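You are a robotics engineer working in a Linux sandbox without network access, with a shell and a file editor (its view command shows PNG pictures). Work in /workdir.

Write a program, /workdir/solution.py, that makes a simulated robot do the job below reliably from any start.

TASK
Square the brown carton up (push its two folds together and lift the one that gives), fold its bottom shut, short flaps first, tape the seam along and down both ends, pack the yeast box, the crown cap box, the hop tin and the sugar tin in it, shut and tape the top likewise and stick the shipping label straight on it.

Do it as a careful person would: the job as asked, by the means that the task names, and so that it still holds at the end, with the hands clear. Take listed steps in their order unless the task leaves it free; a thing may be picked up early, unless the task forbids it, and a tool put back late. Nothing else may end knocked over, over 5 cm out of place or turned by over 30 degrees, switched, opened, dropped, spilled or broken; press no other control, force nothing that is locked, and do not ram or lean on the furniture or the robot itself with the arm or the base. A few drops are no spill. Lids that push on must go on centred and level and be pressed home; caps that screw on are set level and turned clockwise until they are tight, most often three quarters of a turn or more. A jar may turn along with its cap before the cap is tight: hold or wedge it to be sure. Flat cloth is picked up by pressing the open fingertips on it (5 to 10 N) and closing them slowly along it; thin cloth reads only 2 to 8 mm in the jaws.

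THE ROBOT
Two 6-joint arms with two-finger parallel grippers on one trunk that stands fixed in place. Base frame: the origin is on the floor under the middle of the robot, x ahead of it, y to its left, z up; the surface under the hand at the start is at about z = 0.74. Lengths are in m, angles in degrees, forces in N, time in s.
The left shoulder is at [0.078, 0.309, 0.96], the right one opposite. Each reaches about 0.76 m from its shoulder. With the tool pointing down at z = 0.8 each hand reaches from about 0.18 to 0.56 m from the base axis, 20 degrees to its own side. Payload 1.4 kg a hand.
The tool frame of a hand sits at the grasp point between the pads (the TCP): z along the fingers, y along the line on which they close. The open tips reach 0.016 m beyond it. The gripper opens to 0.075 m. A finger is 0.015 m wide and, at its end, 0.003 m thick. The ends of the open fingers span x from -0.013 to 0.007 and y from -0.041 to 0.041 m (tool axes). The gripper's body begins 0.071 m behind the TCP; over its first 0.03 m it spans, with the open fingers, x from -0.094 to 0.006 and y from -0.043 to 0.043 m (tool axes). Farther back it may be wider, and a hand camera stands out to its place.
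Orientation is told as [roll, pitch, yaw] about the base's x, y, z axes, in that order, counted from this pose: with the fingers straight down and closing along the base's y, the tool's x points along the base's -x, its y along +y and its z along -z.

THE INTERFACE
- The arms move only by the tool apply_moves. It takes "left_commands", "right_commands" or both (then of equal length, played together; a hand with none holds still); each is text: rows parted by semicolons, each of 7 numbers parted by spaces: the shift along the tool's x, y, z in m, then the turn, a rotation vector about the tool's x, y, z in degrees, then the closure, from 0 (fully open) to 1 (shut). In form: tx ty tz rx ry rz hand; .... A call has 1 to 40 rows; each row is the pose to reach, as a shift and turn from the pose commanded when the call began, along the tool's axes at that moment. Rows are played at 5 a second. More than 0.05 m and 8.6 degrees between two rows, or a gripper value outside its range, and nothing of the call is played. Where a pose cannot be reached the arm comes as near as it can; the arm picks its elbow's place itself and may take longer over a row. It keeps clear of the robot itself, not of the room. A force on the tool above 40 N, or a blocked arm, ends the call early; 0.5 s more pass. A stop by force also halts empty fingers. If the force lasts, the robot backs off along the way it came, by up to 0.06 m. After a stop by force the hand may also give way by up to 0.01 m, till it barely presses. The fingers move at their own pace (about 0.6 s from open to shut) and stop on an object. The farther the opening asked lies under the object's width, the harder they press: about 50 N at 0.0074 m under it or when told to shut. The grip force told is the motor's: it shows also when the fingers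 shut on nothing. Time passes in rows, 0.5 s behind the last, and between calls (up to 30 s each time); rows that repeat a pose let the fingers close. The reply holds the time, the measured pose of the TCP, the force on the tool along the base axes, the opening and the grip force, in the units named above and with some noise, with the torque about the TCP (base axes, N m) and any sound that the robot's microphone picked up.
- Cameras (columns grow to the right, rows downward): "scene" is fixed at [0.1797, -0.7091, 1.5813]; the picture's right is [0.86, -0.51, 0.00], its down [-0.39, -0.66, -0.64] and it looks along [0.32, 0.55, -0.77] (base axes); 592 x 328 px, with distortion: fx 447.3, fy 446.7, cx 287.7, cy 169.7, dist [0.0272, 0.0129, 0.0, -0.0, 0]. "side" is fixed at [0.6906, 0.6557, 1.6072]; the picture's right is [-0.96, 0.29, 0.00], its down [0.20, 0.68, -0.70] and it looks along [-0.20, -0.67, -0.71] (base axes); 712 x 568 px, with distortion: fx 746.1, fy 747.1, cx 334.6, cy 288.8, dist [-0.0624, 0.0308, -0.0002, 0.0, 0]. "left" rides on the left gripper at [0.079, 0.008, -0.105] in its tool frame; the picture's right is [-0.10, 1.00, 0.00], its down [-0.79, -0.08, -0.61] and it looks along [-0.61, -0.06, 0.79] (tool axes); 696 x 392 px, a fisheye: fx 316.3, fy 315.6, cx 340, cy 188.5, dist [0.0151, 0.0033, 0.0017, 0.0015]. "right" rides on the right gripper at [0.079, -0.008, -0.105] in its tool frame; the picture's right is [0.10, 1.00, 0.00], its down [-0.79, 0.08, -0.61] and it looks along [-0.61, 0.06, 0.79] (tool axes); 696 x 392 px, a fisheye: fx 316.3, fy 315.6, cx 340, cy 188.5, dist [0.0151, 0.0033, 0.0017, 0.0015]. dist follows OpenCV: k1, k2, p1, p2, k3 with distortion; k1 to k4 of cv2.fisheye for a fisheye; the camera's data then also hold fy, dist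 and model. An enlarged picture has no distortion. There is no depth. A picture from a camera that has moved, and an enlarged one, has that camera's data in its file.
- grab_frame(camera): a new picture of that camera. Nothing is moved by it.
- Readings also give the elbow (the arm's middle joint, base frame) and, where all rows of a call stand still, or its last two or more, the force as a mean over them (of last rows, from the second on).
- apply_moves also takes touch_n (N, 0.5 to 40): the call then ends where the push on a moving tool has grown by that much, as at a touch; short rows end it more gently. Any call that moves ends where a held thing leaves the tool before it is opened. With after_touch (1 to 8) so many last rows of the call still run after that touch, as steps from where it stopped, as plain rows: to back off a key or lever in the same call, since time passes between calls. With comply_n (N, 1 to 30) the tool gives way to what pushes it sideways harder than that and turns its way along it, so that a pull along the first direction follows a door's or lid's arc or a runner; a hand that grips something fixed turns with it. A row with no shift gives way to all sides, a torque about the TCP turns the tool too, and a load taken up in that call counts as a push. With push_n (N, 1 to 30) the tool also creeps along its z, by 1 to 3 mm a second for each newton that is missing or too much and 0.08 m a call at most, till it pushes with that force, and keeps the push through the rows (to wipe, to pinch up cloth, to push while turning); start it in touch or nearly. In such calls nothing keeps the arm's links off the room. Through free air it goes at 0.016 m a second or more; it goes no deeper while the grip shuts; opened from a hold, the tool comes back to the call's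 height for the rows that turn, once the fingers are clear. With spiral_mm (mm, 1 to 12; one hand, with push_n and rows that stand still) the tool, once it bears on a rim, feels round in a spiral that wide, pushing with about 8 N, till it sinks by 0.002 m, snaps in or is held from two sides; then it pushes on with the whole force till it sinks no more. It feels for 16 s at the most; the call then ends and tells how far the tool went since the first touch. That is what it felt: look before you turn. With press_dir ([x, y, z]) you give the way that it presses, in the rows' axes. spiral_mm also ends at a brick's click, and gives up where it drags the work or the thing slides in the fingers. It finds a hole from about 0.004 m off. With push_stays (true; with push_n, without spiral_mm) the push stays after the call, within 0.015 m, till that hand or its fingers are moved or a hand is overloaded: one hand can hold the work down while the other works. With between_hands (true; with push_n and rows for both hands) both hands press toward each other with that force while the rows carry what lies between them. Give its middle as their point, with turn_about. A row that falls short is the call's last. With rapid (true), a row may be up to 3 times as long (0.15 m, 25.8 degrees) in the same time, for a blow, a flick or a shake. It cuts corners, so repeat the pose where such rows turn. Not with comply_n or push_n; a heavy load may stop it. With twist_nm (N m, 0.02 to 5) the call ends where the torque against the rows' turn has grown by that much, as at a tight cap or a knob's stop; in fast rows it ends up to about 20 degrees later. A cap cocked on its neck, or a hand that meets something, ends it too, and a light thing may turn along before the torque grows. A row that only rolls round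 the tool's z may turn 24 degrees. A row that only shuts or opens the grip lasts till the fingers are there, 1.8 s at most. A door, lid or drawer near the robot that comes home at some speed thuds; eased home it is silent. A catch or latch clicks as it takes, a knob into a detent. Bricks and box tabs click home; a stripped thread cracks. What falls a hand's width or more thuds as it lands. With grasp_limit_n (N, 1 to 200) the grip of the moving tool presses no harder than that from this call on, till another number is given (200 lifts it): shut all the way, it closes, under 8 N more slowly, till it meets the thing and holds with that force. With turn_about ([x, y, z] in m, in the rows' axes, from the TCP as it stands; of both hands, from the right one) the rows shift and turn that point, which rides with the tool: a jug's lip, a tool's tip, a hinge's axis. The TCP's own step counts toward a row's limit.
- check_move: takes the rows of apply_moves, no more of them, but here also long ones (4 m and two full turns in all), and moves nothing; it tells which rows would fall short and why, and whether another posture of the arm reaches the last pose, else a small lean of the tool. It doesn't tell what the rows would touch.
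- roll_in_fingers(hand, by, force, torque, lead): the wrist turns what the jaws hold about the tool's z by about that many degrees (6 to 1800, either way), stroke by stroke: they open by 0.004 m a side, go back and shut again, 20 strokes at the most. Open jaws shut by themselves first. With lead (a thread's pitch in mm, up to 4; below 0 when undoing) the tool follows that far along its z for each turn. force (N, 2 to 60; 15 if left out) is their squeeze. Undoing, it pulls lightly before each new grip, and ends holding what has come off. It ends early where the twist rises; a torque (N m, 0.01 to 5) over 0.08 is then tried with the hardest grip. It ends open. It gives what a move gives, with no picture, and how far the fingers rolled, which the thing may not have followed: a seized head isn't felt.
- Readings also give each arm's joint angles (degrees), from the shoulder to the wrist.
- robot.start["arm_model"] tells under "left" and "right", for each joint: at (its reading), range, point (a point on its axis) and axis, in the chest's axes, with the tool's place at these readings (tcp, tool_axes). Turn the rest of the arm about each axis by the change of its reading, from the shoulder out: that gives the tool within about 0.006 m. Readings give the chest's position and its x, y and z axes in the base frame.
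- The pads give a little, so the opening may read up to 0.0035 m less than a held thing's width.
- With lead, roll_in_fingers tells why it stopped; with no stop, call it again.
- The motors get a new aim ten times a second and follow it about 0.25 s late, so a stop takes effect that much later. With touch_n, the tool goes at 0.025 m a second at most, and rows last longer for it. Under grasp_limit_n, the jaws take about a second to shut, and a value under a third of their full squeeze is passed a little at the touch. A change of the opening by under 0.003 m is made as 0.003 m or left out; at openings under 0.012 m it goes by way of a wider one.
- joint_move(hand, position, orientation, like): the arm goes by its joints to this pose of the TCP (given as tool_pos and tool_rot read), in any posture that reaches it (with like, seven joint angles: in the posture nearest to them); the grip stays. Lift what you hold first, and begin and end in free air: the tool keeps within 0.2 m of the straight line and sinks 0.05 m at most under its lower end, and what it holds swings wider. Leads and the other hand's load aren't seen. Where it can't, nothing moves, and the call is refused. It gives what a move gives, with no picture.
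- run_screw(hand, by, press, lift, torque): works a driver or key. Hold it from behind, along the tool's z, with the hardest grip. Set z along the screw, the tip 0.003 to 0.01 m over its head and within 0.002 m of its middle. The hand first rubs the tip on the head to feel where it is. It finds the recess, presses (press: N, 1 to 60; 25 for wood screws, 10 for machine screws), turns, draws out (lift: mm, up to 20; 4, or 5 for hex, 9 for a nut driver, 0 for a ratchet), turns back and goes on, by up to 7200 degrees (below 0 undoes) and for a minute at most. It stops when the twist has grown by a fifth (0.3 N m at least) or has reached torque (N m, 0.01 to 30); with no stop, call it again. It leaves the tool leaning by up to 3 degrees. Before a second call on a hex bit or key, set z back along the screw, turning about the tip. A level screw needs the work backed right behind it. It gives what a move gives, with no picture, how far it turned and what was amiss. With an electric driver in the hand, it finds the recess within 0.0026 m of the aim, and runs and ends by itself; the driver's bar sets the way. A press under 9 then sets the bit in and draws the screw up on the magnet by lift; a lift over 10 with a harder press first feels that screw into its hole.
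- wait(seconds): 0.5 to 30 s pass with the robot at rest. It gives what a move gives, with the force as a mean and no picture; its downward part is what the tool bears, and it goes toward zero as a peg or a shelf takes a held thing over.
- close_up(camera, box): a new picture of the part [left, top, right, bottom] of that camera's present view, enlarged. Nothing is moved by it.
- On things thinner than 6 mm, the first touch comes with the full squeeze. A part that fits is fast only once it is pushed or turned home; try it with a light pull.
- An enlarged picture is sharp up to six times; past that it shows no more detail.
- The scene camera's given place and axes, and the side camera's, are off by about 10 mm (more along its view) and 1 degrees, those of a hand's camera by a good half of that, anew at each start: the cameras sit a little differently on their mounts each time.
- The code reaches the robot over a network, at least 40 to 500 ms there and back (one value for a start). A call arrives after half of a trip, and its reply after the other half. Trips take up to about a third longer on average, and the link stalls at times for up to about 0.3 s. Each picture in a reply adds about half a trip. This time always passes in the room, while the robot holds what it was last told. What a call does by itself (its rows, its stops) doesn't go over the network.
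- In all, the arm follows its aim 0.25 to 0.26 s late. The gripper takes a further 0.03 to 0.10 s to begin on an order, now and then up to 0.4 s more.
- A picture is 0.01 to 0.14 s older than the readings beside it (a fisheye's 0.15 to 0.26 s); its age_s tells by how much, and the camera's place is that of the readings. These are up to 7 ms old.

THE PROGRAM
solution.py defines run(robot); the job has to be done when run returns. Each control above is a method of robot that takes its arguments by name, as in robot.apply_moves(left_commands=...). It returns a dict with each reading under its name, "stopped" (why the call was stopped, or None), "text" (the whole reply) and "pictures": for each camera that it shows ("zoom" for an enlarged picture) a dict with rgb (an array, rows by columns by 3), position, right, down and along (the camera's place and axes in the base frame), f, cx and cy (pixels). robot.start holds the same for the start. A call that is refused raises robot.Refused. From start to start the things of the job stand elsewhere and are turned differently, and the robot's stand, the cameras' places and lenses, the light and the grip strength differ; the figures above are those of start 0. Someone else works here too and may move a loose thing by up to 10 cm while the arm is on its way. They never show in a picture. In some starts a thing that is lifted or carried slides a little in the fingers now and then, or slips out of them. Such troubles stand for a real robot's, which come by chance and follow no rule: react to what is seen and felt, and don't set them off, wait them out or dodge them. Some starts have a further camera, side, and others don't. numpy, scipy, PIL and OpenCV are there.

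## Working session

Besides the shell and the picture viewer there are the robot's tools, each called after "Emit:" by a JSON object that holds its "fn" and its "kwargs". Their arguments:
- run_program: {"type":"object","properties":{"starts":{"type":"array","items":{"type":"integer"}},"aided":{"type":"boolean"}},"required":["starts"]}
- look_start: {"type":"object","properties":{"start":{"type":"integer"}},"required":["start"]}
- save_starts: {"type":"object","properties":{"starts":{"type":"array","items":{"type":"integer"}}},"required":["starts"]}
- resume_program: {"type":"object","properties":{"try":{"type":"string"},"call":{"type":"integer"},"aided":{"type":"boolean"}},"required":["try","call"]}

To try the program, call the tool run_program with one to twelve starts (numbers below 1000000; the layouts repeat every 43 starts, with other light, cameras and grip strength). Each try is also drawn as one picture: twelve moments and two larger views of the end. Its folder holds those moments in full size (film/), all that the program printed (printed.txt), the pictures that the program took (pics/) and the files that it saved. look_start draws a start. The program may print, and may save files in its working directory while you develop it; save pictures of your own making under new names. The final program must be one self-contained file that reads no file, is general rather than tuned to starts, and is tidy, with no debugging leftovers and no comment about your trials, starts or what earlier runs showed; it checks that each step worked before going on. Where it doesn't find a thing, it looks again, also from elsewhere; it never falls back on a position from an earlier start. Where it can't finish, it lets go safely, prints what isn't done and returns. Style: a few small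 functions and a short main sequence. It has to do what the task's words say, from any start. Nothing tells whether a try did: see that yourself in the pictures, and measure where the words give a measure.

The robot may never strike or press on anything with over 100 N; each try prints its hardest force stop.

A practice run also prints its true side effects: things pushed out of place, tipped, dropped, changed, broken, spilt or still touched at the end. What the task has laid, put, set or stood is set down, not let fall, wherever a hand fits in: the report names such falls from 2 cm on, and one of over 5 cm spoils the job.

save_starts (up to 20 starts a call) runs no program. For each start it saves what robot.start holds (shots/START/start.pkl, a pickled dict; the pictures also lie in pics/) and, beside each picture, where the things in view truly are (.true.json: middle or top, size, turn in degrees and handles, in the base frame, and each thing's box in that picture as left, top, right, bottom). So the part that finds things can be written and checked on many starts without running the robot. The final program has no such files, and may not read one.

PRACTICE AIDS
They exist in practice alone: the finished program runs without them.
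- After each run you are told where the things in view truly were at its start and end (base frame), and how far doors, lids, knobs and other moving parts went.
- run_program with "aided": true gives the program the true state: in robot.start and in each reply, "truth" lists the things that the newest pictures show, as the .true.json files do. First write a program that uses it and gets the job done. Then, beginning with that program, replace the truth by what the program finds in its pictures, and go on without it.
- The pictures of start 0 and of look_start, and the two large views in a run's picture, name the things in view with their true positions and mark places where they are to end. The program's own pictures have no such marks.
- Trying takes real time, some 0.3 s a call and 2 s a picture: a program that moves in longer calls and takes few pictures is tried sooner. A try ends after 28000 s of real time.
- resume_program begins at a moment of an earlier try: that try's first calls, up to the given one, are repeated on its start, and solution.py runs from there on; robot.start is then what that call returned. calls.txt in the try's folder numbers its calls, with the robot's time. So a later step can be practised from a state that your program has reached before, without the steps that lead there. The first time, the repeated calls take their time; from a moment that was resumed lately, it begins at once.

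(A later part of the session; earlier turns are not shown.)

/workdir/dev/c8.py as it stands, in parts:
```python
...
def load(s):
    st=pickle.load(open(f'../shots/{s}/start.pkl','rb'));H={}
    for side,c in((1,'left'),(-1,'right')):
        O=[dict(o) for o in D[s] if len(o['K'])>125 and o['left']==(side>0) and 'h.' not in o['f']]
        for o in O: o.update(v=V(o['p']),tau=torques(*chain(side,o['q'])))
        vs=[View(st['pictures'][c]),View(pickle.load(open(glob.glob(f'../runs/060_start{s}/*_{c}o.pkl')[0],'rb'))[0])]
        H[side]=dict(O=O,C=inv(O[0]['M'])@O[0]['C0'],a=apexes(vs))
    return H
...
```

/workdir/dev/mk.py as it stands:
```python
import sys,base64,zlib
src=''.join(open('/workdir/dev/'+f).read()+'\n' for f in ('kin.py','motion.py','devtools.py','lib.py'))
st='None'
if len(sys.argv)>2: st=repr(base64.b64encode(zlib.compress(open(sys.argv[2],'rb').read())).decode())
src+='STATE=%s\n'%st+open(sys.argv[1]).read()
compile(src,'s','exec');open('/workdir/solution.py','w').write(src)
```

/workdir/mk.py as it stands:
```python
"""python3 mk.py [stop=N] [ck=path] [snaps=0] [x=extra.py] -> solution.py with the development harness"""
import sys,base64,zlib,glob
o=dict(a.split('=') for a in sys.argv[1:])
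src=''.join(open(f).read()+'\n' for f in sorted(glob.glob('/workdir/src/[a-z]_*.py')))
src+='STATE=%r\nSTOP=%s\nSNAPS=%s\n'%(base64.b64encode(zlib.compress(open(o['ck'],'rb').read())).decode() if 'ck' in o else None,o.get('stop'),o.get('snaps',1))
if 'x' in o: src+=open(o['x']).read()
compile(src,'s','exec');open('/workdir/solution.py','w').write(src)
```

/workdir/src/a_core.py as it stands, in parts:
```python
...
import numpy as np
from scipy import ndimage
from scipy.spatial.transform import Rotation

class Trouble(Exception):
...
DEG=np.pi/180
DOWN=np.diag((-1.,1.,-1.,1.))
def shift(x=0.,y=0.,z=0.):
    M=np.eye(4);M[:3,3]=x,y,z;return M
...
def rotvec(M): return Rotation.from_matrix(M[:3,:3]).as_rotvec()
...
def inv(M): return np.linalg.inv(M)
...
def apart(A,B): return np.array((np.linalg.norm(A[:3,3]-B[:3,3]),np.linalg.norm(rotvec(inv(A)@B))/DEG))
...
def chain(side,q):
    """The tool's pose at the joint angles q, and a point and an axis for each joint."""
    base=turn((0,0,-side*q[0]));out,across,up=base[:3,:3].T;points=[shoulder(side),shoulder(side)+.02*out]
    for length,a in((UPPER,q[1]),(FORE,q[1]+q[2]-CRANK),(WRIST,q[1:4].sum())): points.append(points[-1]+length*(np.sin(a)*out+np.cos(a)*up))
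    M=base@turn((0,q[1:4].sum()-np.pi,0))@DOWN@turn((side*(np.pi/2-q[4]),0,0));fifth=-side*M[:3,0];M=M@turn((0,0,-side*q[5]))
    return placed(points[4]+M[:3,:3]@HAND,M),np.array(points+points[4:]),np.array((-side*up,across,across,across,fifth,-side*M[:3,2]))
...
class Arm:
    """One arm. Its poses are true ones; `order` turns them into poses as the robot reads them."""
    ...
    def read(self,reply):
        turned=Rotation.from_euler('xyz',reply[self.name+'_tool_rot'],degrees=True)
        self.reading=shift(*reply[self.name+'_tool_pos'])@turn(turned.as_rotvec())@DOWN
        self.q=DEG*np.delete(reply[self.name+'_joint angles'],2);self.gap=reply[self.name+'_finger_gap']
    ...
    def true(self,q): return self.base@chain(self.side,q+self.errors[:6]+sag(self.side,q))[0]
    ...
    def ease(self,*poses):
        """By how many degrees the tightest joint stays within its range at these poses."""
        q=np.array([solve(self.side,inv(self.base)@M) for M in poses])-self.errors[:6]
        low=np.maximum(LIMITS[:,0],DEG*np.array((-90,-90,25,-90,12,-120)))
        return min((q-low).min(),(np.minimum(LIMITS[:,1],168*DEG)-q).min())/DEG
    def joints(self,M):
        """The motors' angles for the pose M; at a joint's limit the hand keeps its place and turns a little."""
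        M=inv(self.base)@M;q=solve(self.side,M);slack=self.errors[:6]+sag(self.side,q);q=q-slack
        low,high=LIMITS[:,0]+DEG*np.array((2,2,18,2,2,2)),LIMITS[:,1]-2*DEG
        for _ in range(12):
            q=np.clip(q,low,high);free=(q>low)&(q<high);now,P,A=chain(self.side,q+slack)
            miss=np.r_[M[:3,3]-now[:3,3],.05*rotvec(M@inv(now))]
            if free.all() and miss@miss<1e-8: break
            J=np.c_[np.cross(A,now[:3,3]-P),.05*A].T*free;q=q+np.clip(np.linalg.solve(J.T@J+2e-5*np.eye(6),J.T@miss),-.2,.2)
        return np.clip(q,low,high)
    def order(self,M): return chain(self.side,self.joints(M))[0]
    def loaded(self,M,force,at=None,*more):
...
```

```bash
cd /workdir; cat src/c_survey.py src/y_main.py src/z_dev.py
```

```text
'## Looking round'
'# Places (x, y, z) and turns (roll, pitch, yaw) of the left hand for the first look round; the right hand mirrors them.'
SURVEY=((.27,.3,1.,0,-8,0),(.4,.3,.97,0,-10,0),(.36,.16,.89,-10,5,-25),(.33,.27,.89,-30,5,10),(.34,.28,.9,-15,-45,-75),(.31,.4,.9,20,-45,-60),(.27,.21,.9,35,-45,-45),(.27,.15,1.05,10,-15,-75))
def mirrored(arm,x,y,z,roll,pitch,yaw): return shift(x,arm.side*y,z)@rz(arm.side*yaw)@ry(pitch)@rx(arm.side*roll)@DOWN
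def survey(job):
    """Look round with both hands, calibrate on the flat carton and find everything."""
    views=[]
    for posture in SURVEY:
        job.go({arm:(mirrored(arm,*posture),0) for arm in job.arms},hold=1);views+=job.look('left','right')
    views+=job.look('scene');job.flat,agree=calibrate(job,views,find_flat(views))
    need(agree>.8,'the carton was not seen clearly')
    job.near_edge,job.left_edge=table_edges(views)
    job.goods={name:find_good([view for view in views if view.arm is not job.right],name) for name in GOODS}
    right=[view for view in views if view.arm is not job.left];job.gun=job.gun_home=find_gun(right);job.label=find_label(right)
'## The job'
class Job(Body):
    """The robot, and what it knows of the things on the table."""
STEPS=(('looking round',survey),)
def attempt(job,step):
    for _ in range(2):
        try: step(job);return True
        except Trouble as trouble: log('TROUBLE',trouble)
def give_up(job,todo): pass
# ---------------- development harness (not part of the final program)
import pickle,base64,zlib,time,traceback
from PIL import Image
np.set_printoptions(precision=3,suppress=True,linewidth=250)
class Dev: t=0;n=0;k=0;truth={};job=None;step='';file=open('log.txt','a');dry=False
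def log(*a): Dev.file.write('[%d %.0fs] '%(Dev.n,Dev.t)+' '.join(str(x) for x in a)+'\n');Dev.file.flush()
def mm(v): return '('+' '.join('%d'%round(x*1000) for x in v)+')'
class Spy:
    def __init__(s,robot): s.robot=robot;s.start=robot.start;s.Refused=robot.Refused
    def __getattr__(s,name):
        def call(**kw):
            r=getattr(s.robot,name)(**kw);Dev.n+=1;Dev.t=r['time_s'];Dev.last=r
            for t in r.get('truth',[]): Dev.truth[t['name']]=dict(t,n=Dev.n)
            return r
        return call
def true_of(name,key='centre'):
    t=Dev.truth.get(name);return t and t.get(key)
def flaps(r): return ' '.join('%s%.0f'%(''.join(w[0] for w in t['name'].split()[2:]),t['now']) for t in sorted(r.get('truth',[]),key=lambda t:t['name']) if 'now' in t and(abs(t['now'])>1.5))
def snap(tag='',cam='side',at=None,rad=.25):
    "debug picture"
    if Dev.dry or not SNAPS: return
    if cam not in Dev.cams: cam='scene'
    if at is None and cam=='side': at=(.42,0,.85);rad=.36
    if at is None: r=Dev.job.robot.grab_frame(camera=cam)
    else:
        p=Dev.cams[cam];d=np.asarray(at)-p['position'];z=d@p['along'];H,W=p['shape'][:2]
        u=p['cx']+p['f']*(d@p['right'])/z;v=p['cy']+p['f']*(d@p['down'])/z;k=p['f']*rad/z
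        r=Dev.job.robot.close_up(camera=cam,box=[int(x) for x in(max(0,u-k),max(0,v-k*.7),min(W,u+k),min(H,v+k*.7))])
    Dev.k+=1;n='s%03d_%s_%s'%(Dev.n,Dev.step,tag);Image.fromarray(list(r['pictures'].values())[0]['rgb']).save(n+'.jpg',quality=88);log('   snap',n,flaps(r))
_play=Body.play
def play(self,tracks,**o):
    try: _play(self,tracks,**o)
    finally:
        r=Dev.last;ex=[l for l in r['text'].split('\n') if not re.match(r'(time_s|stops so far|left_|right_|chest|(left|right) joints allow|truth|$)',l)]
        log('  play',len(next(iter(tracks.values()))),o or '',*['%s %s e%s %.0fdeg F%s g%.1f q%s'%(a.name[0].upper(),mm(a.pose[:3,3]),mm(a.reading[:3,3]-a.sent[:3,3]),apart(a.reading,a.sent)[1],mm(np.array(r.get(a.name+'_mean force',r[a.name+'_contact_force']))/1000),a.gap*1000,mm(a.q/DEG/1000)) for a in tracks],*ex)
Body.play=play
_View=View.__init__
def view_init(s,picture,pose,arm=None):
    _View(s,picture,pose,arm);s.picture=picture
    if Dev.job and not Dev.dry:
        s.n=Dev.n;n='v%03d_%s'%(Dev.n,arm.name if arm else 'scene');Image.fromarray(picture['rgb']).save(n+'.png',compress_level=1)
        pickle.dump(dict(p={k:v for k,v in picture.items() if k!='rgb'},pose=pose,q=s.q,arm=arm and arm.name,step=Dev.step,truth=Dev.last.get('truth'),tools=[a.pose for a in Dev.job.arms]),open(n+'.pkl','wb'))
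View.__init__=view_init
def state(job): return {k:(v.__dict__ if isinstance(v,Arm) else v) for k,v in job.__dict__.items() if k not in('robot','arms')}
def restore(job,d):
    for k,v in d.items():
        if k in('left','right'): getattr(job,k).__dict__.update(v)
        else: setattr(job,k,v)
def checkpoint(index,name):
    job=Dev.job;job.wait(.5);pickle.dump((index,state(job),Dev.n,Dev.cams),open('ck_%s.pkl'%name,'wb'));log('CHECKPOINT',name,Dev.n)
def compare(job):
    o=[]
    def d(tag,mine,true,period): o.append('%s %s'%(tag,None if mine is None else mm(mine[:2]-true[:2])+('%.0f'%wrap(mine[2]-true[2],period) if period else '')))
    def true(name,off=(0,0,0),a=0):
        t=Dev.truth.get(name)
        return t and np.r_[move(spot(*t['centre'][:2],t['yaw']+a),off)[:2],t['yaw']+a]
    if true('brown carton') is not None: d('flat',job.flat,true('brown carton',(0,-.085,0),90),360)
    for n,p in job.goods.items():
        if true(n) is not None: d(n[:5],p,true(n),180*('box' in n))
    if true('red tape gun') is not None: d('gun',job.gun,true('red tape gun',(.141,-.046,0)),360)
    if true('shipping label') is not None: d('label',job.label,true('shipping label',a=90),360)
    log('ERR',*o)
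def run(robot):
    robot=Spy(robot);first=0
    if STATE:
        first,d,Dev.n,Dev.cams=pickle.loads(zlib.decompress(base64.b64decode(STATE)));job=Job.__new__(Job);job.robot=robot
        job.left,job.right=job.arms=Arm.__new__(Arm),Arm.__new__(Arm);restore(job,d)
    else: job=Job(robot);Dev.cams={k:dict({a:b for a,b in p.items() if a!='rgb'},shape=p['rgb'].shape) for k,p in robot.start['pictures'].items()}
    Dev.job=job
    try:
        for i,(what,step) in enumerate(STEPS):
            if i<first: continue
            Dev.step=step.__name__;log('STEP',i,Dev.step);t=time.process_time();ok=attempt(job,step);log('cpu %.0f'%(time.process_time()-t))
            if not ok: log('GAVE UP',Dev.step);snap('gaveup');give_up(job,[w for w,_ in STEPS[i:]]);return
            if i==0: compare(job);log('edges',job.near_edge,job.left_edge)
            checkpoint(i+1,'%02d_%s'%(i,Dev.step));snap('end')
            if i==STOP: break
        log('DONE')
    except Exception: log('CRASH',traceback.format_exc());raise
```

```bash
cd /workdir/dev; cat lib.py; echo ------; cat motion.py
```

```text
def gunpose(s,z,phi):
    c,n=np.cos(np.radians(phi)),np.sin(np.radians(phi))
    return T((s,0,z),np.array([(-c,0,-n),(-n,0,c),(0,1,0)]).T)
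COM=np.array((-.11,.04,0))
def carrying(h,G,grip,F=(0,0,0),W=4.):
    """command that brings the held gun to G while its roller pushes with F"""
    M=G@grip;q=h.joints(M);_,P,A=h.kin.chain(q)
    return h.kin.fk(q+(np.cross(A,at(G,COM)-P)@(0,0,W)+np.cross(A,G[:3,3]-P)@np.asarray(F,float))/KP)
def presser(F,sg,a,half,z,r=.062,lean=32):
    c,s=np.cos(np.radians(a)),np.sin(np.radians(a));n=np.array((0,sg*c,s))
    return F@tip(np.array((0,sg*(half-r*s),z+r*c))+.008*n,rot('x',-lean*sg)@rot('z',-90*sg)@R0,(-.003,0,.010)),F[:3,:3]@n
def spin(deg): return T((0,0,0),rot('z',deg))
def square(F,near):
    """the box frame, turned by half a turn if that brings its heading nearer"""
    return F if F[:3,0]@rot('z',near)[:,0]>0 else F@spin(180)
GRIPB=T((-.188,.029,-.004),rot('y',-15)@rot('z',180)@R0)
def leaning(lx,ly,yaw=0):
    "the hand stands off its tips by lx degrees along x and ly along y; the jaws close along y turned by yaw"
    return frame(-unit((np.tan(np.radians(lx)),np.tan(np.radians(ly)),1)),rot('z',yaw)@(0,1,0))
def ease(h,Ms): return min(margin(ik(h.side,M)) for M in Ms)
def turn_box(F,F1,z,lift=.02,half=.085,sides=(1,-1)):
    "F: x along the seam"
    opts=[]
    for h in(B.L,B.R):
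      for G in(F1,F1@spin(180))[:len(sides)]:
        for sg in sides:
          for yaw in(0,180):
            for lean in range(-40,41,10):
                P=tip((.02*np.sign(lean),sg*half,z),leaning(lean,0,yaw));Fs=[shifted(between(F,G,t),(0,0,lift)) for t in np.linspace(0,1,5)]
                opts.append((ease(h,[f@P for f in Fs]+[shifted(f@P,(0,0,.02)) for f in(Fs[0],Fs[-1])]),h,P,Fs,G,(h.name,sg,yaw,lean)))
    m,h,P,Fs,G,tag=max(opts,key=lambda o:o[0]);log('turn',m,tag)
    B.go({h:[(shifted(F@P,(0,0,.045)),.4),F@P]});B.go({h:(None,1)},hold=2)
    B.go({h:[f@P for f in Fs]+[G@P]},v=.1,w=30,hold=1)
    B.go({h:[(None,.4),(None,.4),shifted(h.cmd,(0,0,.04))]})
def side_grip(sg,pitch,a=68):
    "the hand on side sg (+1 left) points inward by a, its camera toward the box"
    M=frame((0,-sg*np.sin(np.radians(a)),-np.cos(np.radians(a))),(-sg,0,0))
    return rot('y',-pitch)@(M if M[1,0]*sg<0 else M@rot('z',180))
def quarter(P0,P1,corners,push=8):
    "both hands squeeze the long walls at P0 and carry that point to P1"
    def ways(Ps,off=0,f=0):
        return {h:[loaded(h,P@tip((0,h.side*(.089+off),0),side_grip(h.side,65),(0,0,.016)),P[:3,:3]@(0,-h.side*f,0)) for P in Ps] for h in(B.L,B.R)}
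    B.go({h:[(w[0],.3)] for h,w in ways([shifted(P0,(0,0,.06))],.05).items()})
    B.go(ways([P0],.03),hold=1);snap('side')
    B.go(ways([P0]),v=.06);B.go(ways([P0],0,push),v=.06,hold=1);snap('side')
    Ps=clear([between(P0,P1,t) for t in np.linspace(0,1,10)],np.eye(4),corners,.015)
    B.go(ways(Ps[:6],0,push),v=.1,w=25);snap('side')
    B.go(ways(Ps[6:],0,push),v=.1,w=25);B.go(ways([shifted(P1,(0,0,-.002))],0,push),v=.05,hold=1);snap('side')
    B.go(ways([P1]),v=.06);B.go(ways([P1],.03),v=.1);B.go(ways([shifted(P1,(0,0,.06))],.06));snap('side')
def tilted(th): return rot('y',-th)@rot('z',180)@R0
def body_x(th): return -(.092*np.cos(np.radians(th))-.105*np.sin(np.radians(th))-.094*np.cos(np.radians(th))-.09*np.sin(np.radians(th)))/2
def find(n):
    for c in('side','scene','left'):
        t=truth(B.robot.grab_frame(camera=c))
        if n in t: return t[n]
def pack(h,n,F,y,floor):
    t=find(n);sz=t['size'];log(n,t['centre'],t['yaw'],sz);w=min(sz[:2]);G=T((0,0,sz[2]-.006),tilted(0))
    yaws=range(0,360,15) if 'tin' in n else np.array((0,180))+t['yaw']+90*(sz[1]>sz[0])
    I=max([T((*t['centre'][:2],.74),rot('z',a)) for a in yaws],key=lambda I:ease(h,[I@G,shifted(I@G,(0,0,.06))]))
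    loose=1-(w+.012)/.075
    B.go({h:[(shifted(I@G,(0,0,.07)),0)]});B.go({h:I@G},v=.1,hold=1);B.go({h:(None,1)},hold=5,grasp_limit_n=20)
    z=sz[2]-.006;E=lambda x,y,dz,th=0:F@T((x,y,z+dz),tilted(th))
    way=[E(-.015,0,.215,-10),E(-.008,0,.17,-5),E(0,y*.5,.10),E(0,y,floor+.045)]
    up=shifted(I@G,(0,0,.06));mid=T((.36,.3,.99),rot('y',-15)@F[:3,:3]@tilted(-15))
    B.go({h:[up,mid,way[0]]},hold=1)
    B.go({h:way[1:]},v=.12,hold=1)
    B.go({h:[E(0,y,floor+.001)]},v=.06,hold=2);zoom('side',at(F,(0,0,.12)),.2)
    B.go({h:(None,loose)},hold=2);B.go({h:way[::-1]},v=.15);B.go({h:mid});show(B.robot.grab_frame(camera='left'))
def park(h,n,xy,th):
    t=find(n);sz=t['size'];G=T((0,0,sz[2]-.012),tilted(th));yaws=range(0,360,15)
    I,P=[max([T((*c[:2],.74),rot('z',a)) for a in yaws],key=lambda I:ease(h,[I@G,shifted(I@G,(0,0,.04))])) for c in(t['centre'],xy)]
    B.go({h:[(I@shifted(G,(.03,0,.06)),0)]});B.go({h:I@G},v=.1,hold=1);B.go({h:(None,1)},hold=5,grasp_limit_n=20);snap('side')
    B.go({h:[shifted(I@G,(0,0,.04)),shifted(P@G,(0,0,.06)),shifted(P@G,(0,0,.004))]},hold=2)
    B.go({h:[(None,0),(None,0),P@shifted(G,(.03,0,.07))]})
def hinge(F,deg,half,z,along=0):
    "frame on a flap's hinge: y the way it folds (deg from the box's x), z up"
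    return F@spin(deg-90)@T((along,-half,z),np.eye(3))
def on_flap(Hg,M,a,r=.066,o=(0,0,.012)):
    return tip(at(Hg,(0,r*np.sin(np.radians(a)),r*np.cos(np.radians(a)))),M,o)
def flap_angle(h,Hg,o=(0,0,.012)):
    p=at(np.linalg.inv(Hg),where(h,o));return np.degrees(np.arctan2(p[1],p[2])),np.hypot(*p[1:])
def led(h,G): return h.kin.fk(h.joints(G)+h.joints(h.cmd)-h.q)
def fold(jobs,a0,force,r=.066,cam='side',step=22,out=.02):
    "jobs: hand, hinge, tool axes as a function of the angle, last angle"
    B.go({h:(None,1) for h,*_ in jobs},grasp_limit_n=200);was=-99;more=0
    B.go({h:[shifted(on_flap(Hg,M(a0),a0,r),Hg[:3,:3]@d) for d in((0,-out,.05),(0,-out,0),(0,0,0))] for h,Hg,M,e in jobs})
    def push(h,Hg,M,a,f): return loaded(h,on_flap(Hg,M(a),a,r),f*Hg[:3,:3]@(0,np.cos(np.radians(a)),-np.sin(np.radians(a))))
    while more<5:
        A={h:flap_angle(h,Hg)[0] for h,Hg,M,e in jobs};todo=[j for j in jobs if A[j[0]]<j[3]-6]
        log('   a,r',*['%.0f %.0f'%tuple(np.multiply(flap_angle(h,Hg),(1,1000))) for h,Hg,M,e in jobs],'more',more);show(B.robot.grab_frame(camera=cam))
        if not todo: break
        a=np.mean([A[j[0]] for j in todo]);more+=1.5*(a-was<5);was=a;a+=step
        B.go({h:push(h,Hg,M,min(a,e),force*np.clip((a-a0-15)/35,.2,1)+more) for h,Hg,M,e in todo},v=.12,hold=1)
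    snap(cam)
def unfold(jobs,a1=30,r=.066):
    B.go({h:[on_flap(Hg,M(a),a,r) for a in np.linspace(flap_angle(h,Hg)[0],a1,4)]+[shifted(on_flap(Hg,M(a1),a1,r),(0,0,.05))] for h,Hg,M,e in jobs},v=.15)
def rest(*hs): B.go({h:T((.33,h.side*.27,.98),rot('y',-20)@R0) for h in hs})
def gunframe(*guess):
    t=None if DRY else find('red tape gun')
    x,y,a=guess if t is None else(*t['centre'][:2],t['yaw']);return T((x,y,.769),rot('z',a))@T((.141,-.046,0),np.eye(3))
def take_gun(G):
    R=B.R;B.go({R:[(shifted(G@GRIPB,(0,0,.1)),.2),shifted(G@GRIPB,(0,0,.03))]});B.go({R:G@GRIPB},v=.06,hold=1)
    B.go({R:(None,1)},hold=3,grasp_limit_n=200)
    B.go({R:[carrying(R,shifted(G,(0,0,z)),GRIPB) for z in(.01,.1)]},v=.08,hold=1)
def lay_gun(G):
    R=B.R;B.go({R:[carrying(R,shifted(G,(0,0,z)),GRIPB) for z in(.1,.02)]},hold=1)
    B.go({R:[carrying(R,G,GRIPB),G@GRIPB]},v=.05,hold=1)
    B.go({R:[(None,.3),(None,.3),shifted(G@GRIPB,(0,0,.1))]})
def tape(F,H,G):
    L,R=B.L,B.R
    def press(z,f): return loaded(L,F@tip((.075,0,H+z),leaning(35,0,180)),(0,0,-f))
    def gun(s,z,phi,fs=0,fz=0): return carrying(R,F@gunpose(s,z,phi),GRIPB,F[:3,:3]@(fs,0,fz))
    def step(way,c=None,v=.05):
        B.go({R:[gun(*a) for a in way]},v=v,hold=2);G=np.linalg.inv(F)@R.pose@np.linalg.inv(GRIPB)
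        t=truth(zoom('side',at(F,c),.11) if c else B.robot.grab_frame(camera='side')).get('red tape gun')
        log('roller',G[:3,3],'phi %.0f'%np.degrees(np.arctan2(-G[2,0],-G[0,0])),'true',t and at(np.linalg.inv(F),t['centre'])+G[:3,:3]@(.141,-.046,0),*extra(B.last))
    B.go({L:[(press(.09,0),.05),press(.055,0)]},hold=1);snap('left')
    B.go({L:[(press(.04,4),.05),(press(.028,12),.25),(press(.014,14),.38),(press(0,17),.45)]},v=.05,hold=2)
    B.go({R:[carrying(R,T((.45,-.22,.92),between(G,F@gunpose(0,0,85),.5)[:3,:3]),GRIPB),shifted(gun(-.17,H+.01,85),(0,-.1,.02)),gun(-.165,H,85),gun(-.16,H-.05,85)]},hold=2);snap('left');snap('right')
    checkpoint('t0',F=F)
    step([(-.1365,H-.05,85,0,0),(-.1365,H-.05,85,10,0)],(-.11,0,H))
    step([(-.1365,H-.02,85,9,2),(-.1365,H-.005,82,7,3),(-.136,H+.015,80,0,4)])
    step([(-.125,H+.02,78,1,2),(-.105,H+.02,78,2,0),(-.105,H+.0125,78,1,-8)])
    step([(-.05,H+.0125,80,3,-8)],(-.08,0,H));snap('left')
    P=tip((.02,-.062,H),leaning(10,-42,90),(.003,0,.016))
    B.go({L:[L.pose,shifted(L.pose,(-.015,.01,.015))]},v=.05)
    B.go({L:[(F@shifted(P,(.03,-.03,.025)),0),F@shifted(P,(0,0,.015)),F@P,loaded(L,F@P,(0,0,-9))]},v=.1,hold=1);snap('side')
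    step([(.05,H+.0125,55,1,-8),(.105,H+.0125,42,1,-8)],v=.06)
    B.go({L:loaded(L,F@P,(0,0,-18))});c=(.1,0,H-.01)
    checkpoint('t1',F=F)
    step([(.11,H+.0125,40,0,0),(.145,H+.012,38),(.145,H-.015,38)],v=.08)
    step([(.1365,H-.015,38,-10,0),(.1365,H-.055,38,-10,-1)],c,v=.06)
    step([(.1365,H-.07,60,-8,-3)],c)
    step([(.15,H-.06,50,0,0),(.18,H+.04,55,0,0)],c,v=.1)
    B.go({L:[L.pose,shifted(L.pose,(0,.02,.04))]});snap('side')
    B.go({R:[carrying(R,g,GRIPB) for g in(F@T((0,.16,0),np.eye(3))@gunpose(.1,H+.06,55),T((.42,-.22,.95),between(G,F@gunpose(0,0,55),.5)[:3,:3]))]})
def flat(p,roll): return rot('y',p-90)@rot('z',roll)@R0
------
import re,math
LIM=np.array([[-148,173],[-88,118],[2,175],[-88,88],[2,178],[-118,118.]])
def ik(side,M):
    """side +1 left, -1 right -> joint angles in degrees (None if too far)"""
    x,z=M[:3,0],M[:3,2];W=M[:3,3]-.1664*z-.044*x-(.06,.3*side,.96)
    a=math.atan2(W[1],W[0]);c,s=math.cos(a),math.sin(a)
    zr,zn=z[0]*c+z[1]*s,-z[0]*s+z[1]*c;p=math.atan2(-z[2],zr)
    r,h=math.hypot(W[0],W[1])-.02-.074*math.cos(p),W[2]+.074*math.sin(p)
    k=(r*r+h*h-.264**2-.25224**2)/(2*.264*.25224)
    if abs(k)>1: return None
    e=math.acos(k);q2=math.atan2(r,h)-math.atan2(.25224*math.sin(e),.264+.25224*k);q3=e+.24017
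    x0=np.array((-math.sin(p)*c,-math.sin(p)*s,-math.cos(p)))
    q=np.degrees((-side*a,q2,q3,p-q2-q3+math.pi/2,math.acos(max(-1,min(1,-side*zn))),side*math.atan2(x0@M[:3,1],x0@x)))
    q[3]=(q[3]+180)%360-180;return q
def margin(q):
    return -99 if q is None else min((q-LIM[:,0])[[1,2,3,5]].min(),(LIM[:,1]-q)[[1,2,3,5]].min(),q[2]-25,q[4]-12,168-q[4])
def between(A,B,t):
    return T(A[:3,3]+t*(B[:3,3]-A[:3,3]),A[:3,:3]@rv(t*logr(A[:3,:3].T@B[:3,:3])))
def apart(A,B):
    return np.linalg.norm(A[:3,3]-B[:3,3]),np.degrees(np.linalg.norm(logr(A[:3,:3].T@B[:3,:3])))
def shifted(M,d): return T(M[:3,3]+np.asarray(d,float),M[:3,:3])
class Hand:
    def __init__(s,start,name):
        s.name=name;s.kin=Kin(start,name);s.read(start);s.cmd=s.pose.copy();s.shut=0.
    def read(s,r):
        n=s.name
        s.pose=T(r[n+'_tool_pos'],rpy(r[n+'_tool_rot']));s.q=np.radians(r[n+'_joint angles'])[J]
        s.force=np.array(r.get(n+'_mean force',r[n+'_contact_force']));s.gap=r[n+'_finger_gap'];s.torque=np.array(r[n+'_ft_torque'])
    def joints(s,M):
        q=ik(s.side,M);return s.kin.ik(M,s.q if q is None else np.radians(q))[0]
    def line(s,A,B):
        """t -> pose on a straight way from A to B; wide turns go the way that the joints allow"""
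        if apart(A,B)[1]<50: return (lambda t:between(A,B,t)),apart(A,B)
        a,b=s.joints(A),s.joints(B);Ms=[T(between(A,B,t)[:3,3],s.kin.fk(a+t*(b-a))[:3,:3]) for t in np.linspace(0,1,9)];Ms[0],Ms[-1]=A,B
        return (lambda t:between(Ms[min(7,int(t*8))],Ms[min(7,int(t*8))+1],t*8-min(7,int(t*8)))),(apart(A,B)[0],8*max(apart(*m)[1] for m in zip(Ms,Ms[1:])))
    @property
    def side(s): return 1 if s.name=='left' else -1
class Body:
    def __init__(s,robot):
        s.robot=robot;s.L=Hand(robot.start,'left');s.R=Hand(robot.start,'right');s.t=0
    def took(s,r):
        s.L.read(r);s.R.read(r);s.t=r['time_s'];s.last=r;return r
    def play(s,tracks,**kw):
        """tracks: {hand: [(pose, closure), ...]} one entry a row"""
        n=max(len(t) for t in tracks.values())
        tracks={h:t+[t[-1]]*(n-len(t)) for h,t in tracks.items()}
        for a in range(0,n,40):
            args={}
            for h,t in tracks.items():
                inv=np.linalg.inv(h.cmd);rows=[]
                for M,c in t[a:a+40]:
                    D=inv@M;rows.append(' '.join('%.5f'%v for v in (*D[:3,3],*np.degrees(logr(D[:3,:3])),c)))
                args[h.name+'_commands']=';'.join(rows)
            r=s.took(s.robot.apply_moves(**args,**kw))
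            m=re.search(r'stopped in row (\d+)',r['text'])
            for h,t in tracks.items():
                part=t[a:a+40]
                if 'is now the measured one' in r['text'] or h.name+' hand out of reach' in r['text']: h.cmd=h.pose.copy();h.shut=part[int(m.group(1))-1 if m else -1][1]
                elif r['stopped'] and m:
                    line=[h.cmd]+[M for M,_ in part[:int(m.group(1))]]
                    c=[between(A,B,u) for A,B in list(zip(line,line[1:]))[-4:] for u in np.linspace(0,1,11)]
                    h.cmd=min(c,key=lambda M:np.dot(apart(M,h.pose),(1,.003)));h.shut=part[int(m.group(1))-1][1]
                else: h.cmd,h.shut=part[-1]
            for h in (s.L,s.R):
                if r['stopped'] and h not in tracks and 'stopped in row' in r['text']: h.cmd=h.pose.copy()
            log('play',n,kw or '',*[x for h in tracks for x in (h.name[0],h.pose[:3,3],'err',(h.pose[:3,3]-h.cmd[:3,3])*1000//1,'%.1fdeg'%apart(h.pose,h.cmd)[1],'F',h.force.round(1),'gap',h.gap,'q',np.degrees(h.q).round().astype(int))],*extra(r))
            if r['stopped']: return r['stopped']
    def go(s,ways,v=.2,w=40,hold=0,**kw):
        """ways: {hand: pose or list of poses or of (pose, closure)}; the hands pass their waypoints together"""
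        ways={h:[p if isinstance(p,tuple) else (p,None) for p in (ps if isinstance(ps,list) else [ps])] for h,ps in ways.items()}
        n=max(len(p) for p in ways.values())
        at={h:(h.cmd,h.shut) for h in ways};tracks={h:[] for h in ways}
        for i in range(n):
            to={}
            for h,p in ways.items():
                M,c=p[min(i,len(p)-1)];to[h]=(at[h][0] if M is None else M,at[h][1] if c is None else c)
            ln={h:h.line(at[h][0],to[h][0]) for h in ways}
            k=max(1,*[int(np.ceil(max(np.divide(ln[h][1],(min(v,.24)/5,min(w,42)/5)))-1e-6)) for h in ways])
            for h in ways: tracks[h]+=[(ln[h][0]((j+1)/k),to[h][1]) for j in range(k)]
            at=to
        for h in ways: tracks[h]+=[at[h]]*hold
        return s.play(tracks,**kw)
    def jump(s,h,M,like=None):
        kw={} if like is None else {'like':[float(x) for x in np.insert(np.degrees(like),2,0)]}
        s.took(s.robot.joint_move(hand=h.name,position=[float(x) for x in M[:3,3]],orientation=[float(x) for x in to_rpy(M[:3,:3])],**kw));h.cmd=M.copy()
        log('jump',h.name,h.pose[:3,3],np.degrees(h.q).round())
KP=np.array([80,80,80,12,12,12.])
def loaded(h,G,F,at=(0,0,.012)):
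    """the pose to command so that the hand stands at G while it pushes with F at the tool point `at`"""
    q=h.joints(G);M,P,A=h.kin.chain(q)
    return h.kin.fk(q+np.cross(A,M[:3,3]+M[:3,:3]@at-P)@np.asarray(F,float)/KP)
```

```bash
cd /workdir/dev; cat coll.py; echo -----; cat dry.py; echo ----; cat tr.py; echo ---; cat kin.py; cat ../last.sh ../lg.sh ../lg2.sh ../mont.py
```

```text
import pickle,numpy as np
from kin import *
LI,SX,SF,SM,BEAM=pickle.load(open('/workdir/dev/spheres.pkl','rb'))
def spheres(k,q,c):
    M,P,A=k.chain(q);F=[]
    for i in(1,2):
        x=unit(P[i+1]-P[i]);F.append(T(P[i],np.c_[x,A[1],np.cross(x,A[1])]))
    F+=[T(P[4],np.c_[A[4],A[1],np.cross(A[4],A[1])]),T(P[5],np.c_[A[4],np.cross(A[5],A[4]),A[5]]),M]
    F=np.array(F)[LI];x=SX[:,:3]+(1-c)*SF[:,None]*(0,.0375,0)
    return np.einsum('nij,nj->ni',F[:,:3,:3],x)+F[:,:3,3]
def arms(a,b):
    g=np.linalg.norm(a[:,None]-b[None],axis=2)-SX[:,3][:,None]-SX[:,3]-SM
    return g.min(),np.unravel_index(g.argmin(),g.shape)
def beam(a):
    e=np.maximum(np.c_[a[:,0]-.173,a[:,2]-.852],0);return (np.linalg.norm(e,axis=1)-SX[:,3])[3:].min()
def table(a): return (a[:,2]-SX[:,3]-.74)[:20].min()
-----
"""kinematic dry run of /workdir/solution.py: python3 dry.py START"""
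import sys,pickle,os,numpy as np,io
import coll
os.makedirs('/tmp/dry',exist_ok=True);os.chdir('/tmp/dry');open('log.txt','w').close()
ns={};exec(compile(open('/workdir/solution.py').read(),'sol','exec'),ns)
st=pickle.load(open(f'/workdir/shots/{sys.argv[1]}/start.pkl','rb'))
import tr;TR=list(tr.things(sys.argv[1]).values())
if len(sys.argv)>2:
    x,y,a=map(float,sys.argv[2:5]);u=np.array((np.cos(np.radians(a)),np.sin(np.radians(a)),0))
    TR+=[dict(name='brown carton',centre=(x,y,.87)-.085*u,yaw=a-90,tilt=90),dict(name='brown carton inside',top=(x,y,.92),yaw=a-90)]+[dict(name='brown carton %s wall'%n,centre=(x,y,.8)+k*.122*np.array((-u[1],u[0],0)),now=90) for n,k in(('left',1),('right',-1))]+[dict(name='brown carton left top flap',now=50,centre=(0,0,0))]
st['truth']=TR
class Fake:
    class Refused(Exception): pass
    def __init__(s): s.start=st;s._n=1;s.t=0;s.m=None
    def init(s):
        if s.m is None:
            B=ns['B'];s.m={h.name:[h.kin,h.q.copy(),h.cmd.copy(),0] for h in(B.L,B.R)}
    def reply(s):
        s.init();s._n+=1;r=dict(text='',stopped=None,time_s=s.t,pictures={},truth=[])
        for n,(k,q,c,g) in s.m.items():
            M=k.fk(q);r.update({n+'_tool_pos':M[:3,3],n+'_tool_rot':ns['to_rpy'](M[:3,:3]),n+'_joint angles':np.insert(np.degrees(q),2,0),n+'_contact_force':[0,0,0],n+'_ft_torque':[0,0,0],n+'_finger_gap':max(.003,.075*(1-g)),n+'_grip_force':0})
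        return r
    def apply_moves(s,**kw):
        s.init()
        Q={n:[(s.m[n][1],s.m[n][3])] for n in s.m}
        for n in s.m:
            if n+'_commands' not in kw: continue
            k,q,c,g=s.m[n];worst=(0,)
            rows=[np.array(x.split(),float) for x in kw[n+'_commands'].split(';')]
            for i,x in enumerate(rows):
                M=c@ns['T'](x[:3],ns['rv'](np.radians(x[3:6])));q,e=k.ik(M,q);Q[n].append((q,x[6]))
                if e>worst[0]: worst=(e,i+1,len(rows),np.degrees(q).round(),M[:3,3])
            if worst[0]>.002: print('call',s._n,n,'SHORT',*worst)
            s.m[n]=[k,q,M,x[6]]
        W={}
        for i in range(1,len(rows)+1):
            P={n:coll.spheres(s.m[n][0],*Q[n][min(i,len(Q[n])-1)]) for n in Q}
            g,ij=coll.arms(P['left'],P['right'])
            for k,v in [('arms',(round(g,3),i,tuple(map(int,ij))))]+[(n+' '+f.__name__,(round(f(P[n]),3),i)) for n in P for f in(coll.beam,coll.table) if len(Q[n])>1]: W[k]=min(W.get(k,v),v)
        W={k:tuple(float(x) if isinstance(x,float) else x for x in v) for k,v in W.items() if v[0]<(.02 if k=='arms' else .012)}
        if W: print('call',s._n,'NEAR',W)
        s.t+=len(rows)/5+.7;return s.reply()
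    def wait(s,seconds): s.t+=seconds;return s.reply()
    def joint_move(s,hand,position,orientation,like=None):
        s.init();k,q,c,g=s.m[hand];M=ns['T'](position,ns['rpy'](orientation))
        q,e=k.ik(M,q if like is None else np.radians(like)[ns['J']],200)
        if e>.002: print('call',s._n,hand,'JUMP SHORT',e)
        s.m[hand]=[k,q,M,g];s.t+=2;return s.reply()
    def grab_frame(s,camera):
        r=s.reply();r['pictures']={camera:st['pictures'][camera]};r['truth']=TR;return r
    def close_up(s,camera,box):
        r=s.reply();r['pictures']={'zoom':st['pictures'][camera]};return r
ns['DRY']=True;f=Fake();ns['run'](f);print('dry ok: %d calls, %.0f s'%(f._n-1,f.t))
----
import json,glob,numpy as np
def things(s):
    T={}
    for f in glob.glob(f'/workdir/shots/{s}/pics/*.true.json'):
        for t in json.load(open(f))['things']: T[t['name']]=t
    return T
def cframe(T):
    i=T['brown carton inside'];a=np.radians(i['yaw']+90);X=np.array([np.cos(a),np.sin(a)]);Y=np.array([-X[1],X[0]])
    return np.array(i['top'][:2])+.045*X+.12*Y,X,Y
if __name__=='__main__':
  for s in range(43):
    T=things(s);A,X,Y=cframe(T);o=[]
    for n in('yeast box','crown cap box','hop tin','sugar tin'):
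        t=T[n];a=np.radians(t['yaw']);u=np.array([np.cos(a),np.sin(a)]);v=np.array([-u[1],u[0]])
        g=np.linspace(-.5,.5,9);P=np.array([t['centre'][:2]+i*u*t['size'][0]+j*v*t['size'][1] for i in g for j in g if 'box' in n or i*i+j*j<=.251])
        x,y=(P-A)@X,(P-A)@Y
        if (abs(x)<.055).any(): o.append(y[abs(x)<.055].min())
    print(s,'%.0f'%(1000*min(o+[.3])),end='; ')
---
import numpy as np
from scipy.spatial.transform import Rotation as Rot
R0=np.diag([-1.,1.,-1.])
def rv(v): return Rot.from_rotvec(np.asarray(v,float)).as_matrix()
def rot(axis,deg):
    a=np.asarray({'x':(1,0,0),'y':(0,1,0),'z':(0,0,1)}[axis] if isinstance(axis,str) else axis,float)
    return rv(a/np.linalg.norm(a)*np.radians(deg))
def logr(R): return Rot.from_matrix(R).as_rotvec()
def rpy(r): return Rot.from_euler('xyz',r,degrees=True).as_matrix()@R0
def to_rpy(R):
    import warnings
    with warnings.catch_warnings():
        warnings.simplefilter('ignore')
        return Rot.from_matrix(R@R0).as_euler('xyz',degrees=True)
def T(p,R):
    M=np.eye(4);M[:3,:3]=R;M[:3,3]=p;return M
def unit(v):
    v=np.asarray(v,float);return v/np.linalg.norm(v)
def frame(z,y):
    z=unit(z);y=np.asarray(y,float);y=unit(y-z*(y@z));return np.c_[np.cross(y,z),y,z]
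J=[0,1,3,4,5,6]
def skew(a): return np.array([[0,-a[2],a[1]],[a[2],0,-a[0]],[-a[1],a[0],0]])
class Kin:
    def __init__(s,start,hand):
        m=start['arm_model'][hand];c=np.array(start['chest position'])
        s.q0=np.radians(m['at'])[J];s.lim=np.radians(m['range'])[J]
        s.pt=np.array(m['point'])[J]+c;s.ax=np.array([unit(m['axis'][j]) for j in J])
        u,_,v=np.linalg.svd(np.array(m['tool_axes']).T)
        s.T0=T(np.array(m['tcp'])+c,u@v)
        s.K=[skew(a) for a in s.ax];s.K2=[k@k for k in s.K]
    def chain(s,q):
        R=np.eye(3);t=np.zeros(3);P=[];A=[]
        for i in range(6):
            P.append(R@s.pt[i]+t);A.append(R@s.ax[i])
            d=q[i]-s.q0[i];Ri=np.eye(3)+np.sin(d)*s.K[i]+(1-np.cos(d))*s.K2[i]
            t=t+R@(s.pt[i]-Ri@s.pt[i]);R=R@Ri
        return T(R@s.T0[:3,3]+t,R@s.T0[:3,:3]),np.array(P),np.array(A)
    def fk(s,q): return s.chain(q)[0]
    def ik(s,M,q=None,it=40):
        q=s.q0.copy() if q is None else np.array(q,float)
        for _ in range(it):
            F,P,A=s.chain(q)
            e=np.r_[M[:3,3]-F[:3,3],.2*logr(M[:3,:3]@F[:3,:3].T)]
            if e@e<1e-9:break
            Jm=np.r_[np.cross(A,F[:3,3]-P).T,.2*A.T]
            d=Jm.T@np.linalg.solve(Jm@Jm.T+1e-4*np.eye(6),e)
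            q=np.clip(q+d*min(1,.5/np.abs(d).max()),s.lim[:,0],s.lim[:,1])
        return q,np.linalg.norm(e)
#!/bin/bash
# usage: last.sh cols width [glob] : montage of the newest run's snaps
d=$(ls -dt /workdir/runs/*/ | head -1); rm -f /workdir/m.png
python3 /workdir/mont.py ${1:-3} ${2:-500} $(ls $d${3:-s[0-9]*}.png); echo $d
#!/bin/bash
# newest run's log without joint angles
d=$(ls -dt /workdir/runs/*/ | head -1); sed 's/ q \[[^]]*\]//g; s/brown carton //; s/  */ /g; s/\[ /[/g' $d/log.txt | cut -c1-${1:-260}
#!/bin/bash
/workdir/lg.sh 400 | sed -E 's/[lrfb]bf [0-9.]+; //g; s/[lrb]w [0-9.]+;? ?//g' | grep -v '\] play' | tr '\n' ' ' | sed -E 's/\[[0-9]+ [0-9]+s\]/|/g; s/ +/ /g'; echo
import sys
from PIL import Image,ImageDraw
def mont(files,cols=3,w=600,out='/workdir/m.png',label=True):
    ims=[Image.open(f).convert('RGB') for f in files]
    ims=[i.resize((int(i.width*k),int(i.height*k)),Image.LANCZOS) for i in ims for k in [min(w/i.width,.8*w/i.height)]]
    hs=[max(i.height for i in ims[a:a+cols]) for a in range(0,len(ims),cols)]
    W=Image.new('RGB',(w*cols,sum(hs)))
    for k,(i,f) in enumerate(zip(ims,files)):
        if label: ImageDraw.Draw(i).text((3,3),f.split('/')[-1],fill='yellow')
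        W.paste(i,((k%cols)*w,sum(hs[:k//cols])))
    W.save(out)
if __name__=='__main__':
    mont(sys.argv[3:],int(sys.argv[1]),int(sys.argv[2]))
```

```bash
cd /workdir; python3 - <<'E'
s=open('src/a_core.py').read()
old=s[s.index("        for _ in range(12):\n            q=np.clip(q,low,high);free"):s.index("    def order(self,M)")]
new='''        for _ in range(12):
            q=np.clip(q,low,high);now,P,A=chain(self.side,q+slack);miss=np.r_[M[:3,3]-now[:3,3],.04*rotvec(M@inv(now))]
            if miss@miss<1e-8: break
            step=lsq_linear(np.c_[np.cross(A,now[:3,3]-P),.04*A].T,miss,(np.maximum(low-q,-.2),np.minimum(high-q,.2)),'bvls').x;q=q+step
            if abs(step).max()<.002: break
        return np.clip(q,low,high)
'''
s=s.replace(old,new).replace("from scipy import ndimage\n","from scipy import ndimage\nfrom scipy.optimize import lsq_linear\n")
open('src/a_core.py','w').write(s)
E
python3 mk.py; python3 - <<'E'
import pickle,os,time
os.makedirs('/tmp/dry',exist_ok=True);os.chdir('/tmp/dry')
exec(open('/workdir/solution.py').read())
st=pickle.load(open('/workdir/shots/12/start.pkl','rb'))
a=Arm('left',1,st)
for z in (.9,1.,1.02,1.05,1.1):
    M=shift(.3,0,z)@DOWN;t=time.time();q=a.joints(M);print(z,q/DEG,apart(a.true(q),M),a.ease(M),time.time()-t)
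for x in (.6,.7,.75):
    M=shift(x,0.2,.8)@DOWN;t=time.time();q=a.joints(M);print(x,q/DEG,apart(a.true(q),M),a.ease(M),time.time()-t)
E
cd dev; for f in e7 e8 e9 e12; do echo "#### $f"; cat $f.py; done
```

```text
0.9 [46.366 33.055 79.402 67.293 89.199 46.36 ] [0.    0.009] 20.71413449332924 0.0007994174957275391
1.0 [46.044 30.591 60.18  86.    88.916 46.269] [0.    2.976] -2.9934816272524967 0.0014362335205078125
1.02 [45.852 27.936 59.51  86.    88.585 46.361] [0.001 6.307] -9.194346391810798 0.0016264915466308594
1.05 [45.545 24.347 57.983 86.    88.047 46.549] [ 0.001 11.436] -23.716540061982784 0.0025110244750976562
1.1 [44.953 19.599 54.024 86.    86.985 47.056] [ 0.002 20.188] -32.41890014907557 0.0027954578399658203
0.6 [ 9.67  77.511 20.    67.697 89.786 10.184] [ 0.003 14.499] -11.32609460505501 0.001787424087524414
0.7 [ 8.3   80.452 20.    42.154 90.05   9.368] [ 0.007 36.853] -11.32609460505501 0.003927946090698242
0.75 [ 7.918 83.683 20.    26.444 90.888  9.207] [ 0.009 49.235] -11.32609460505501 0.004862070083618164
#### e7
def run(robot):
    B=begin(robot,STATE);L,R=B.L,B.R
    F=T((.48,.075,.74),np.eye(3))
    PL=tip((0,.07,.012),rot('x',-10)@R0);PR=tip((0,-.22,.014),rot('x',10)@R0)
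    B.go({L:(shifted(F@PL,(0,0,.04)),1),R:(shifted(F@PR,(0,0,.04)),1)})
    B.go({L:[F@PL,loaded(L,F@PL,(0,0,-4))],R:[F@PR,loaded(R,F@PR,(0,0,-4))]},v=.06)
    G=T((.42,.115,.74),rot('z',0))
    B.go({h:[loaded(h,between(F,G,t)@P,(0,0,-4)) for t in(.5,1)] for h,P in((L,PL),(R,PR))},v=.06,hold=1)
    B.go({L:shifted(L.pose,(0,0,.06)),R:shifted(R.pose,(0,-.05,.06))},v=.15)
    F=carton();log(F[:3,3])
    checkpoint('a')
    a=25;Rc=rot('x',-a)@rot('z',60)@rot('y',-90)@rot('z',-90)@R0;o=(0,-.020,.016);x=-.02
    SL=tip((x,.128,.002),rot('x',-12)@R0@rot('z',90),(0,0,.016))
    def hook(t,d): return F@tip(np.array((x,.12,0))+rot('x',-t)@(0,-.41+d,.001),Rc,o)
    B.go({L:[(shifted(F@SL,(0,.005,.04)),0),F@SL],R:[(shifted(hook(0,-.02),(0,0,.05)),.5),hook(0,-.015)]},v=.15)
    B.go({R:shifted(hook(0,.025),(0,0,-.002))},v=.04,hold=1);snap('right')
    B.go({R:[hook(t,.025+.015*t/a) for t in np.linspace(0,a,6)[1:]]},v=.1,hold=1);snap('right');snap('side')
    B.go({R:[(shifted(R.cmd,-R.cmd[:3,1]*.014),1)]},v=.03,hold=3);snap('right')
    checkpoint('b',grip=np.linalg.inv(F@T((0,.12,0),rot('x',-a))@T((0,-.12,0),np.eye(3)))@R.cmd)
#### e8
def strip(h,G,z0):
    """G: pose with the tips at the top edge"""
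    for dz in np.arange(z0,.012,.002):
        B.go({h:(shifted(G,(0,0,dz)),.6)},v=.05,hold=1)
        B.go({h:(None,1)},grasp_limit_n=3);B.took(B.robot.wait(seconds=.5))
        log('strip',round(dz,4),where(h),h.gap)
        if h.gap<.006: break
        B.go({h:(None,.6)})
    snap(h.name)
def run(robot):
    B=begin(robot,STATE);L,R=B.L,B.R
    B.go({L:[shifted(L.cmd,(0,.02,.08)),shifted(L.cmd,(-.08,.14,.2))]})
    F0=R.cmd@np.linalg.inv(B.grip);S=T((.36,.075,.74+.1355),rot('y',90))
    B.go({R:clear([between(R.cmd,S@B.grip,t) for t in np.linspace(0,1,11)],B.grip,FLAT,.025)+[shifted(S,(0,0,.003))@B.grip]},v=.1,w=30,hold=1)
    snap('side')
    B.go({R:(None,.8)},hold=2);B.go({R:(None,1)},hold=2);snap('side')
    checkpoint('a',S=S)
    G=tip(at(S,(-.1355,-.02,.002)),rot('x',-25)@rot('z',-90)@R0)
    B.go({L:[(shifted(G,(0,.08,.025)),.3),shifted(G,(0,0,.02))]});snap('left')
    strip(L,G,-.012)
    checkpoint('b')
    B.go({L:shifted(L.cmd,L.cmd[:3,2]*.04)},v=.03,hold=1);snap('left')
    B.go({L:(None,1)},grasp_limit_n=200,hold=2);snap('side')
    checkpoint('c')
#### e9
def strip(h,G,z0,out,dy):
    """G: pose with the tips at the top edge"""
    for dz in np.arange(z0,.02,.002):
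        B.go({h:[(None,.7),(shifted(G,(0,0,dz)),.7),(None,.7),(None,1)]},v=.08,hold=2)
        log('strip',round(dz,4),where(h),h.gap)
        if h.gap>.006: continue
        if h.gap<.001: return
        P=h.cmd.copy()
        B.go({h:[shifted(P,(out*.005,0,0)),(shifted(P,(out*.011,0,0)),.825)]},v=.03,hold=1);log(where(h))
        B.go({h:[shifted(P,(out*.013,0,-.02)),shifted(P,(out*.005,dy,-.04))]},v=.05,hold=1);snap(h.name)
        B.go({h:[(shifted(h.cmd,(-out*.005,0,0)),1)]},hold=2)
        if h.gap<.006: return 1
def run(robot):
    B=begin(robot,STATE);B.base=22;L,R=B.L,B.R;S=T((.36,.075,.74+.1355),rot('y',90))
    G=tip(at(S,(-.1355,-.02,.002)),rot('x',-25)@rot('z',-90)@R0)
    B.go({L:[(shifted(G,(0,.08,.025)),.3),shifted(G,(0,0,.02))]})
    if not strip(L,G,-.006,-1,.06): return
    G=tip(at(S,(-.1355,-.15,.012)),rot('x',30)@rot('z',-90)@R0)
    B.go({R:[(None,.5),(None,.5),tip(at(S,(-.11,-.27,.008)),rot('x',45)@rot('z',-90)@R0),shifted(G,(0,0,-.006))]},v=.12)
    if not strip(R,G,-.002,1,-.06): return
    snap('side')
    checkpoint('a')
    L0,R0_=L.cmd.copy(),R.cmd.copy();a0=0
    def d(a): return .085*np.array((np.sin(np.radians(a)),1-np.cos(np.radians(a)),0))
    for a1 in(20,45,70,90,110):
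        A=np.arange(a0+5,a1+1,5);a0=a1
        B.go({L:[shifted(L0,-d(a)+(a*.0002,0,0)) for a in A],R:[shifted(R0_,d(a)+(a*.0002,0,0)) for a in A]},v=.08,hold=2);snap('side')
    checkpoint('b')
    B.go({L:(None,0),R:(None,0)},hold=4);snap('side')
#### e12
def pusher(F,sg,a,half,z,r=.068,lean=22):
    """outer pad on the outside of the flap on side sg of F, folded in by a"""
    c,s=np.cos(np.radians(a)),np.sin(np.radians(a));n=np.array((0,sg*c,s))
    return F@tip(np.array((0,sg*(half-r*s),z+r*c))+.002*n,rot('x',-lean*sg)@R0,(-.003,sg*.019,.016)),F[:3,:3]@n
def run(robot):
    B=begin(robot,STATE);L,R=B.L,B.R
    L0,R0_=L.cmd.copy(),shifted(R.pose,(0,-.003,-.003))
    def d(a): return .085*np.array((np.sin(np.radians(a)),1-np.cos(np.radians(a)),0))
    c=(L0[:3,3]+R0_[:3,3])/2
    def W(a): return T(c+(a*.0001,0,0),rot('z',max(0,a-90)*.2))@T(-c,np.eye(3))
    def to(A,hold=1): B.go({L:[W(a)@shifted(L0,-d(a)) for a in A],R:[W(a)@shifted(R0_,d(a)) for a in A]},v=.12,hold=hold)
    to(np.arange(10,131,10));snap('side');B.took(robot.wait(seconds=20));snap('side');to((120,110,100,90))
    B.go({h:[(None,.5),(None,.5),shifted(h.cmd,(0,0,.02))@T((0,0,-.02),np.eye(3))] for h in(L,R)})
    F=boxframe();B.took(robot.wait(seconds=10));F=boxframe()
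    checkpoint('a');HS=((L,1),(R,-1))
    def P(h,sg,a,f=0,**k):
        M,n=pusher(F,sg,a,.116,.181,**k);return loaded(h,M,-f*n) if f else M
    B.go({h:[P(h,sg,-10,r=.102),P(h,sg,-12,r=.07)] for h,sg in HS});snap('side')
    for A in((0,10),(20,),(30,45),(60,75,90),(105,120,135)):
        B.go({h:[P(h,sg,a,np.clip(a/5,0,5)) for a in A] for h,sg in HS},v=.06,hold=2);t=truth(snap('side'))
        if abs(t['brown carton left wall']['now']-90)>25: return
    B.go({h:[P(h,sg,110),P(h,sg,90),P(h,sg,70),P(h,sg,25,r=.1)] for h,sg in HS});F=boxframe()
    B.took(robot.wait(seconds=20));snap('side')
    checkpoint('b')
```

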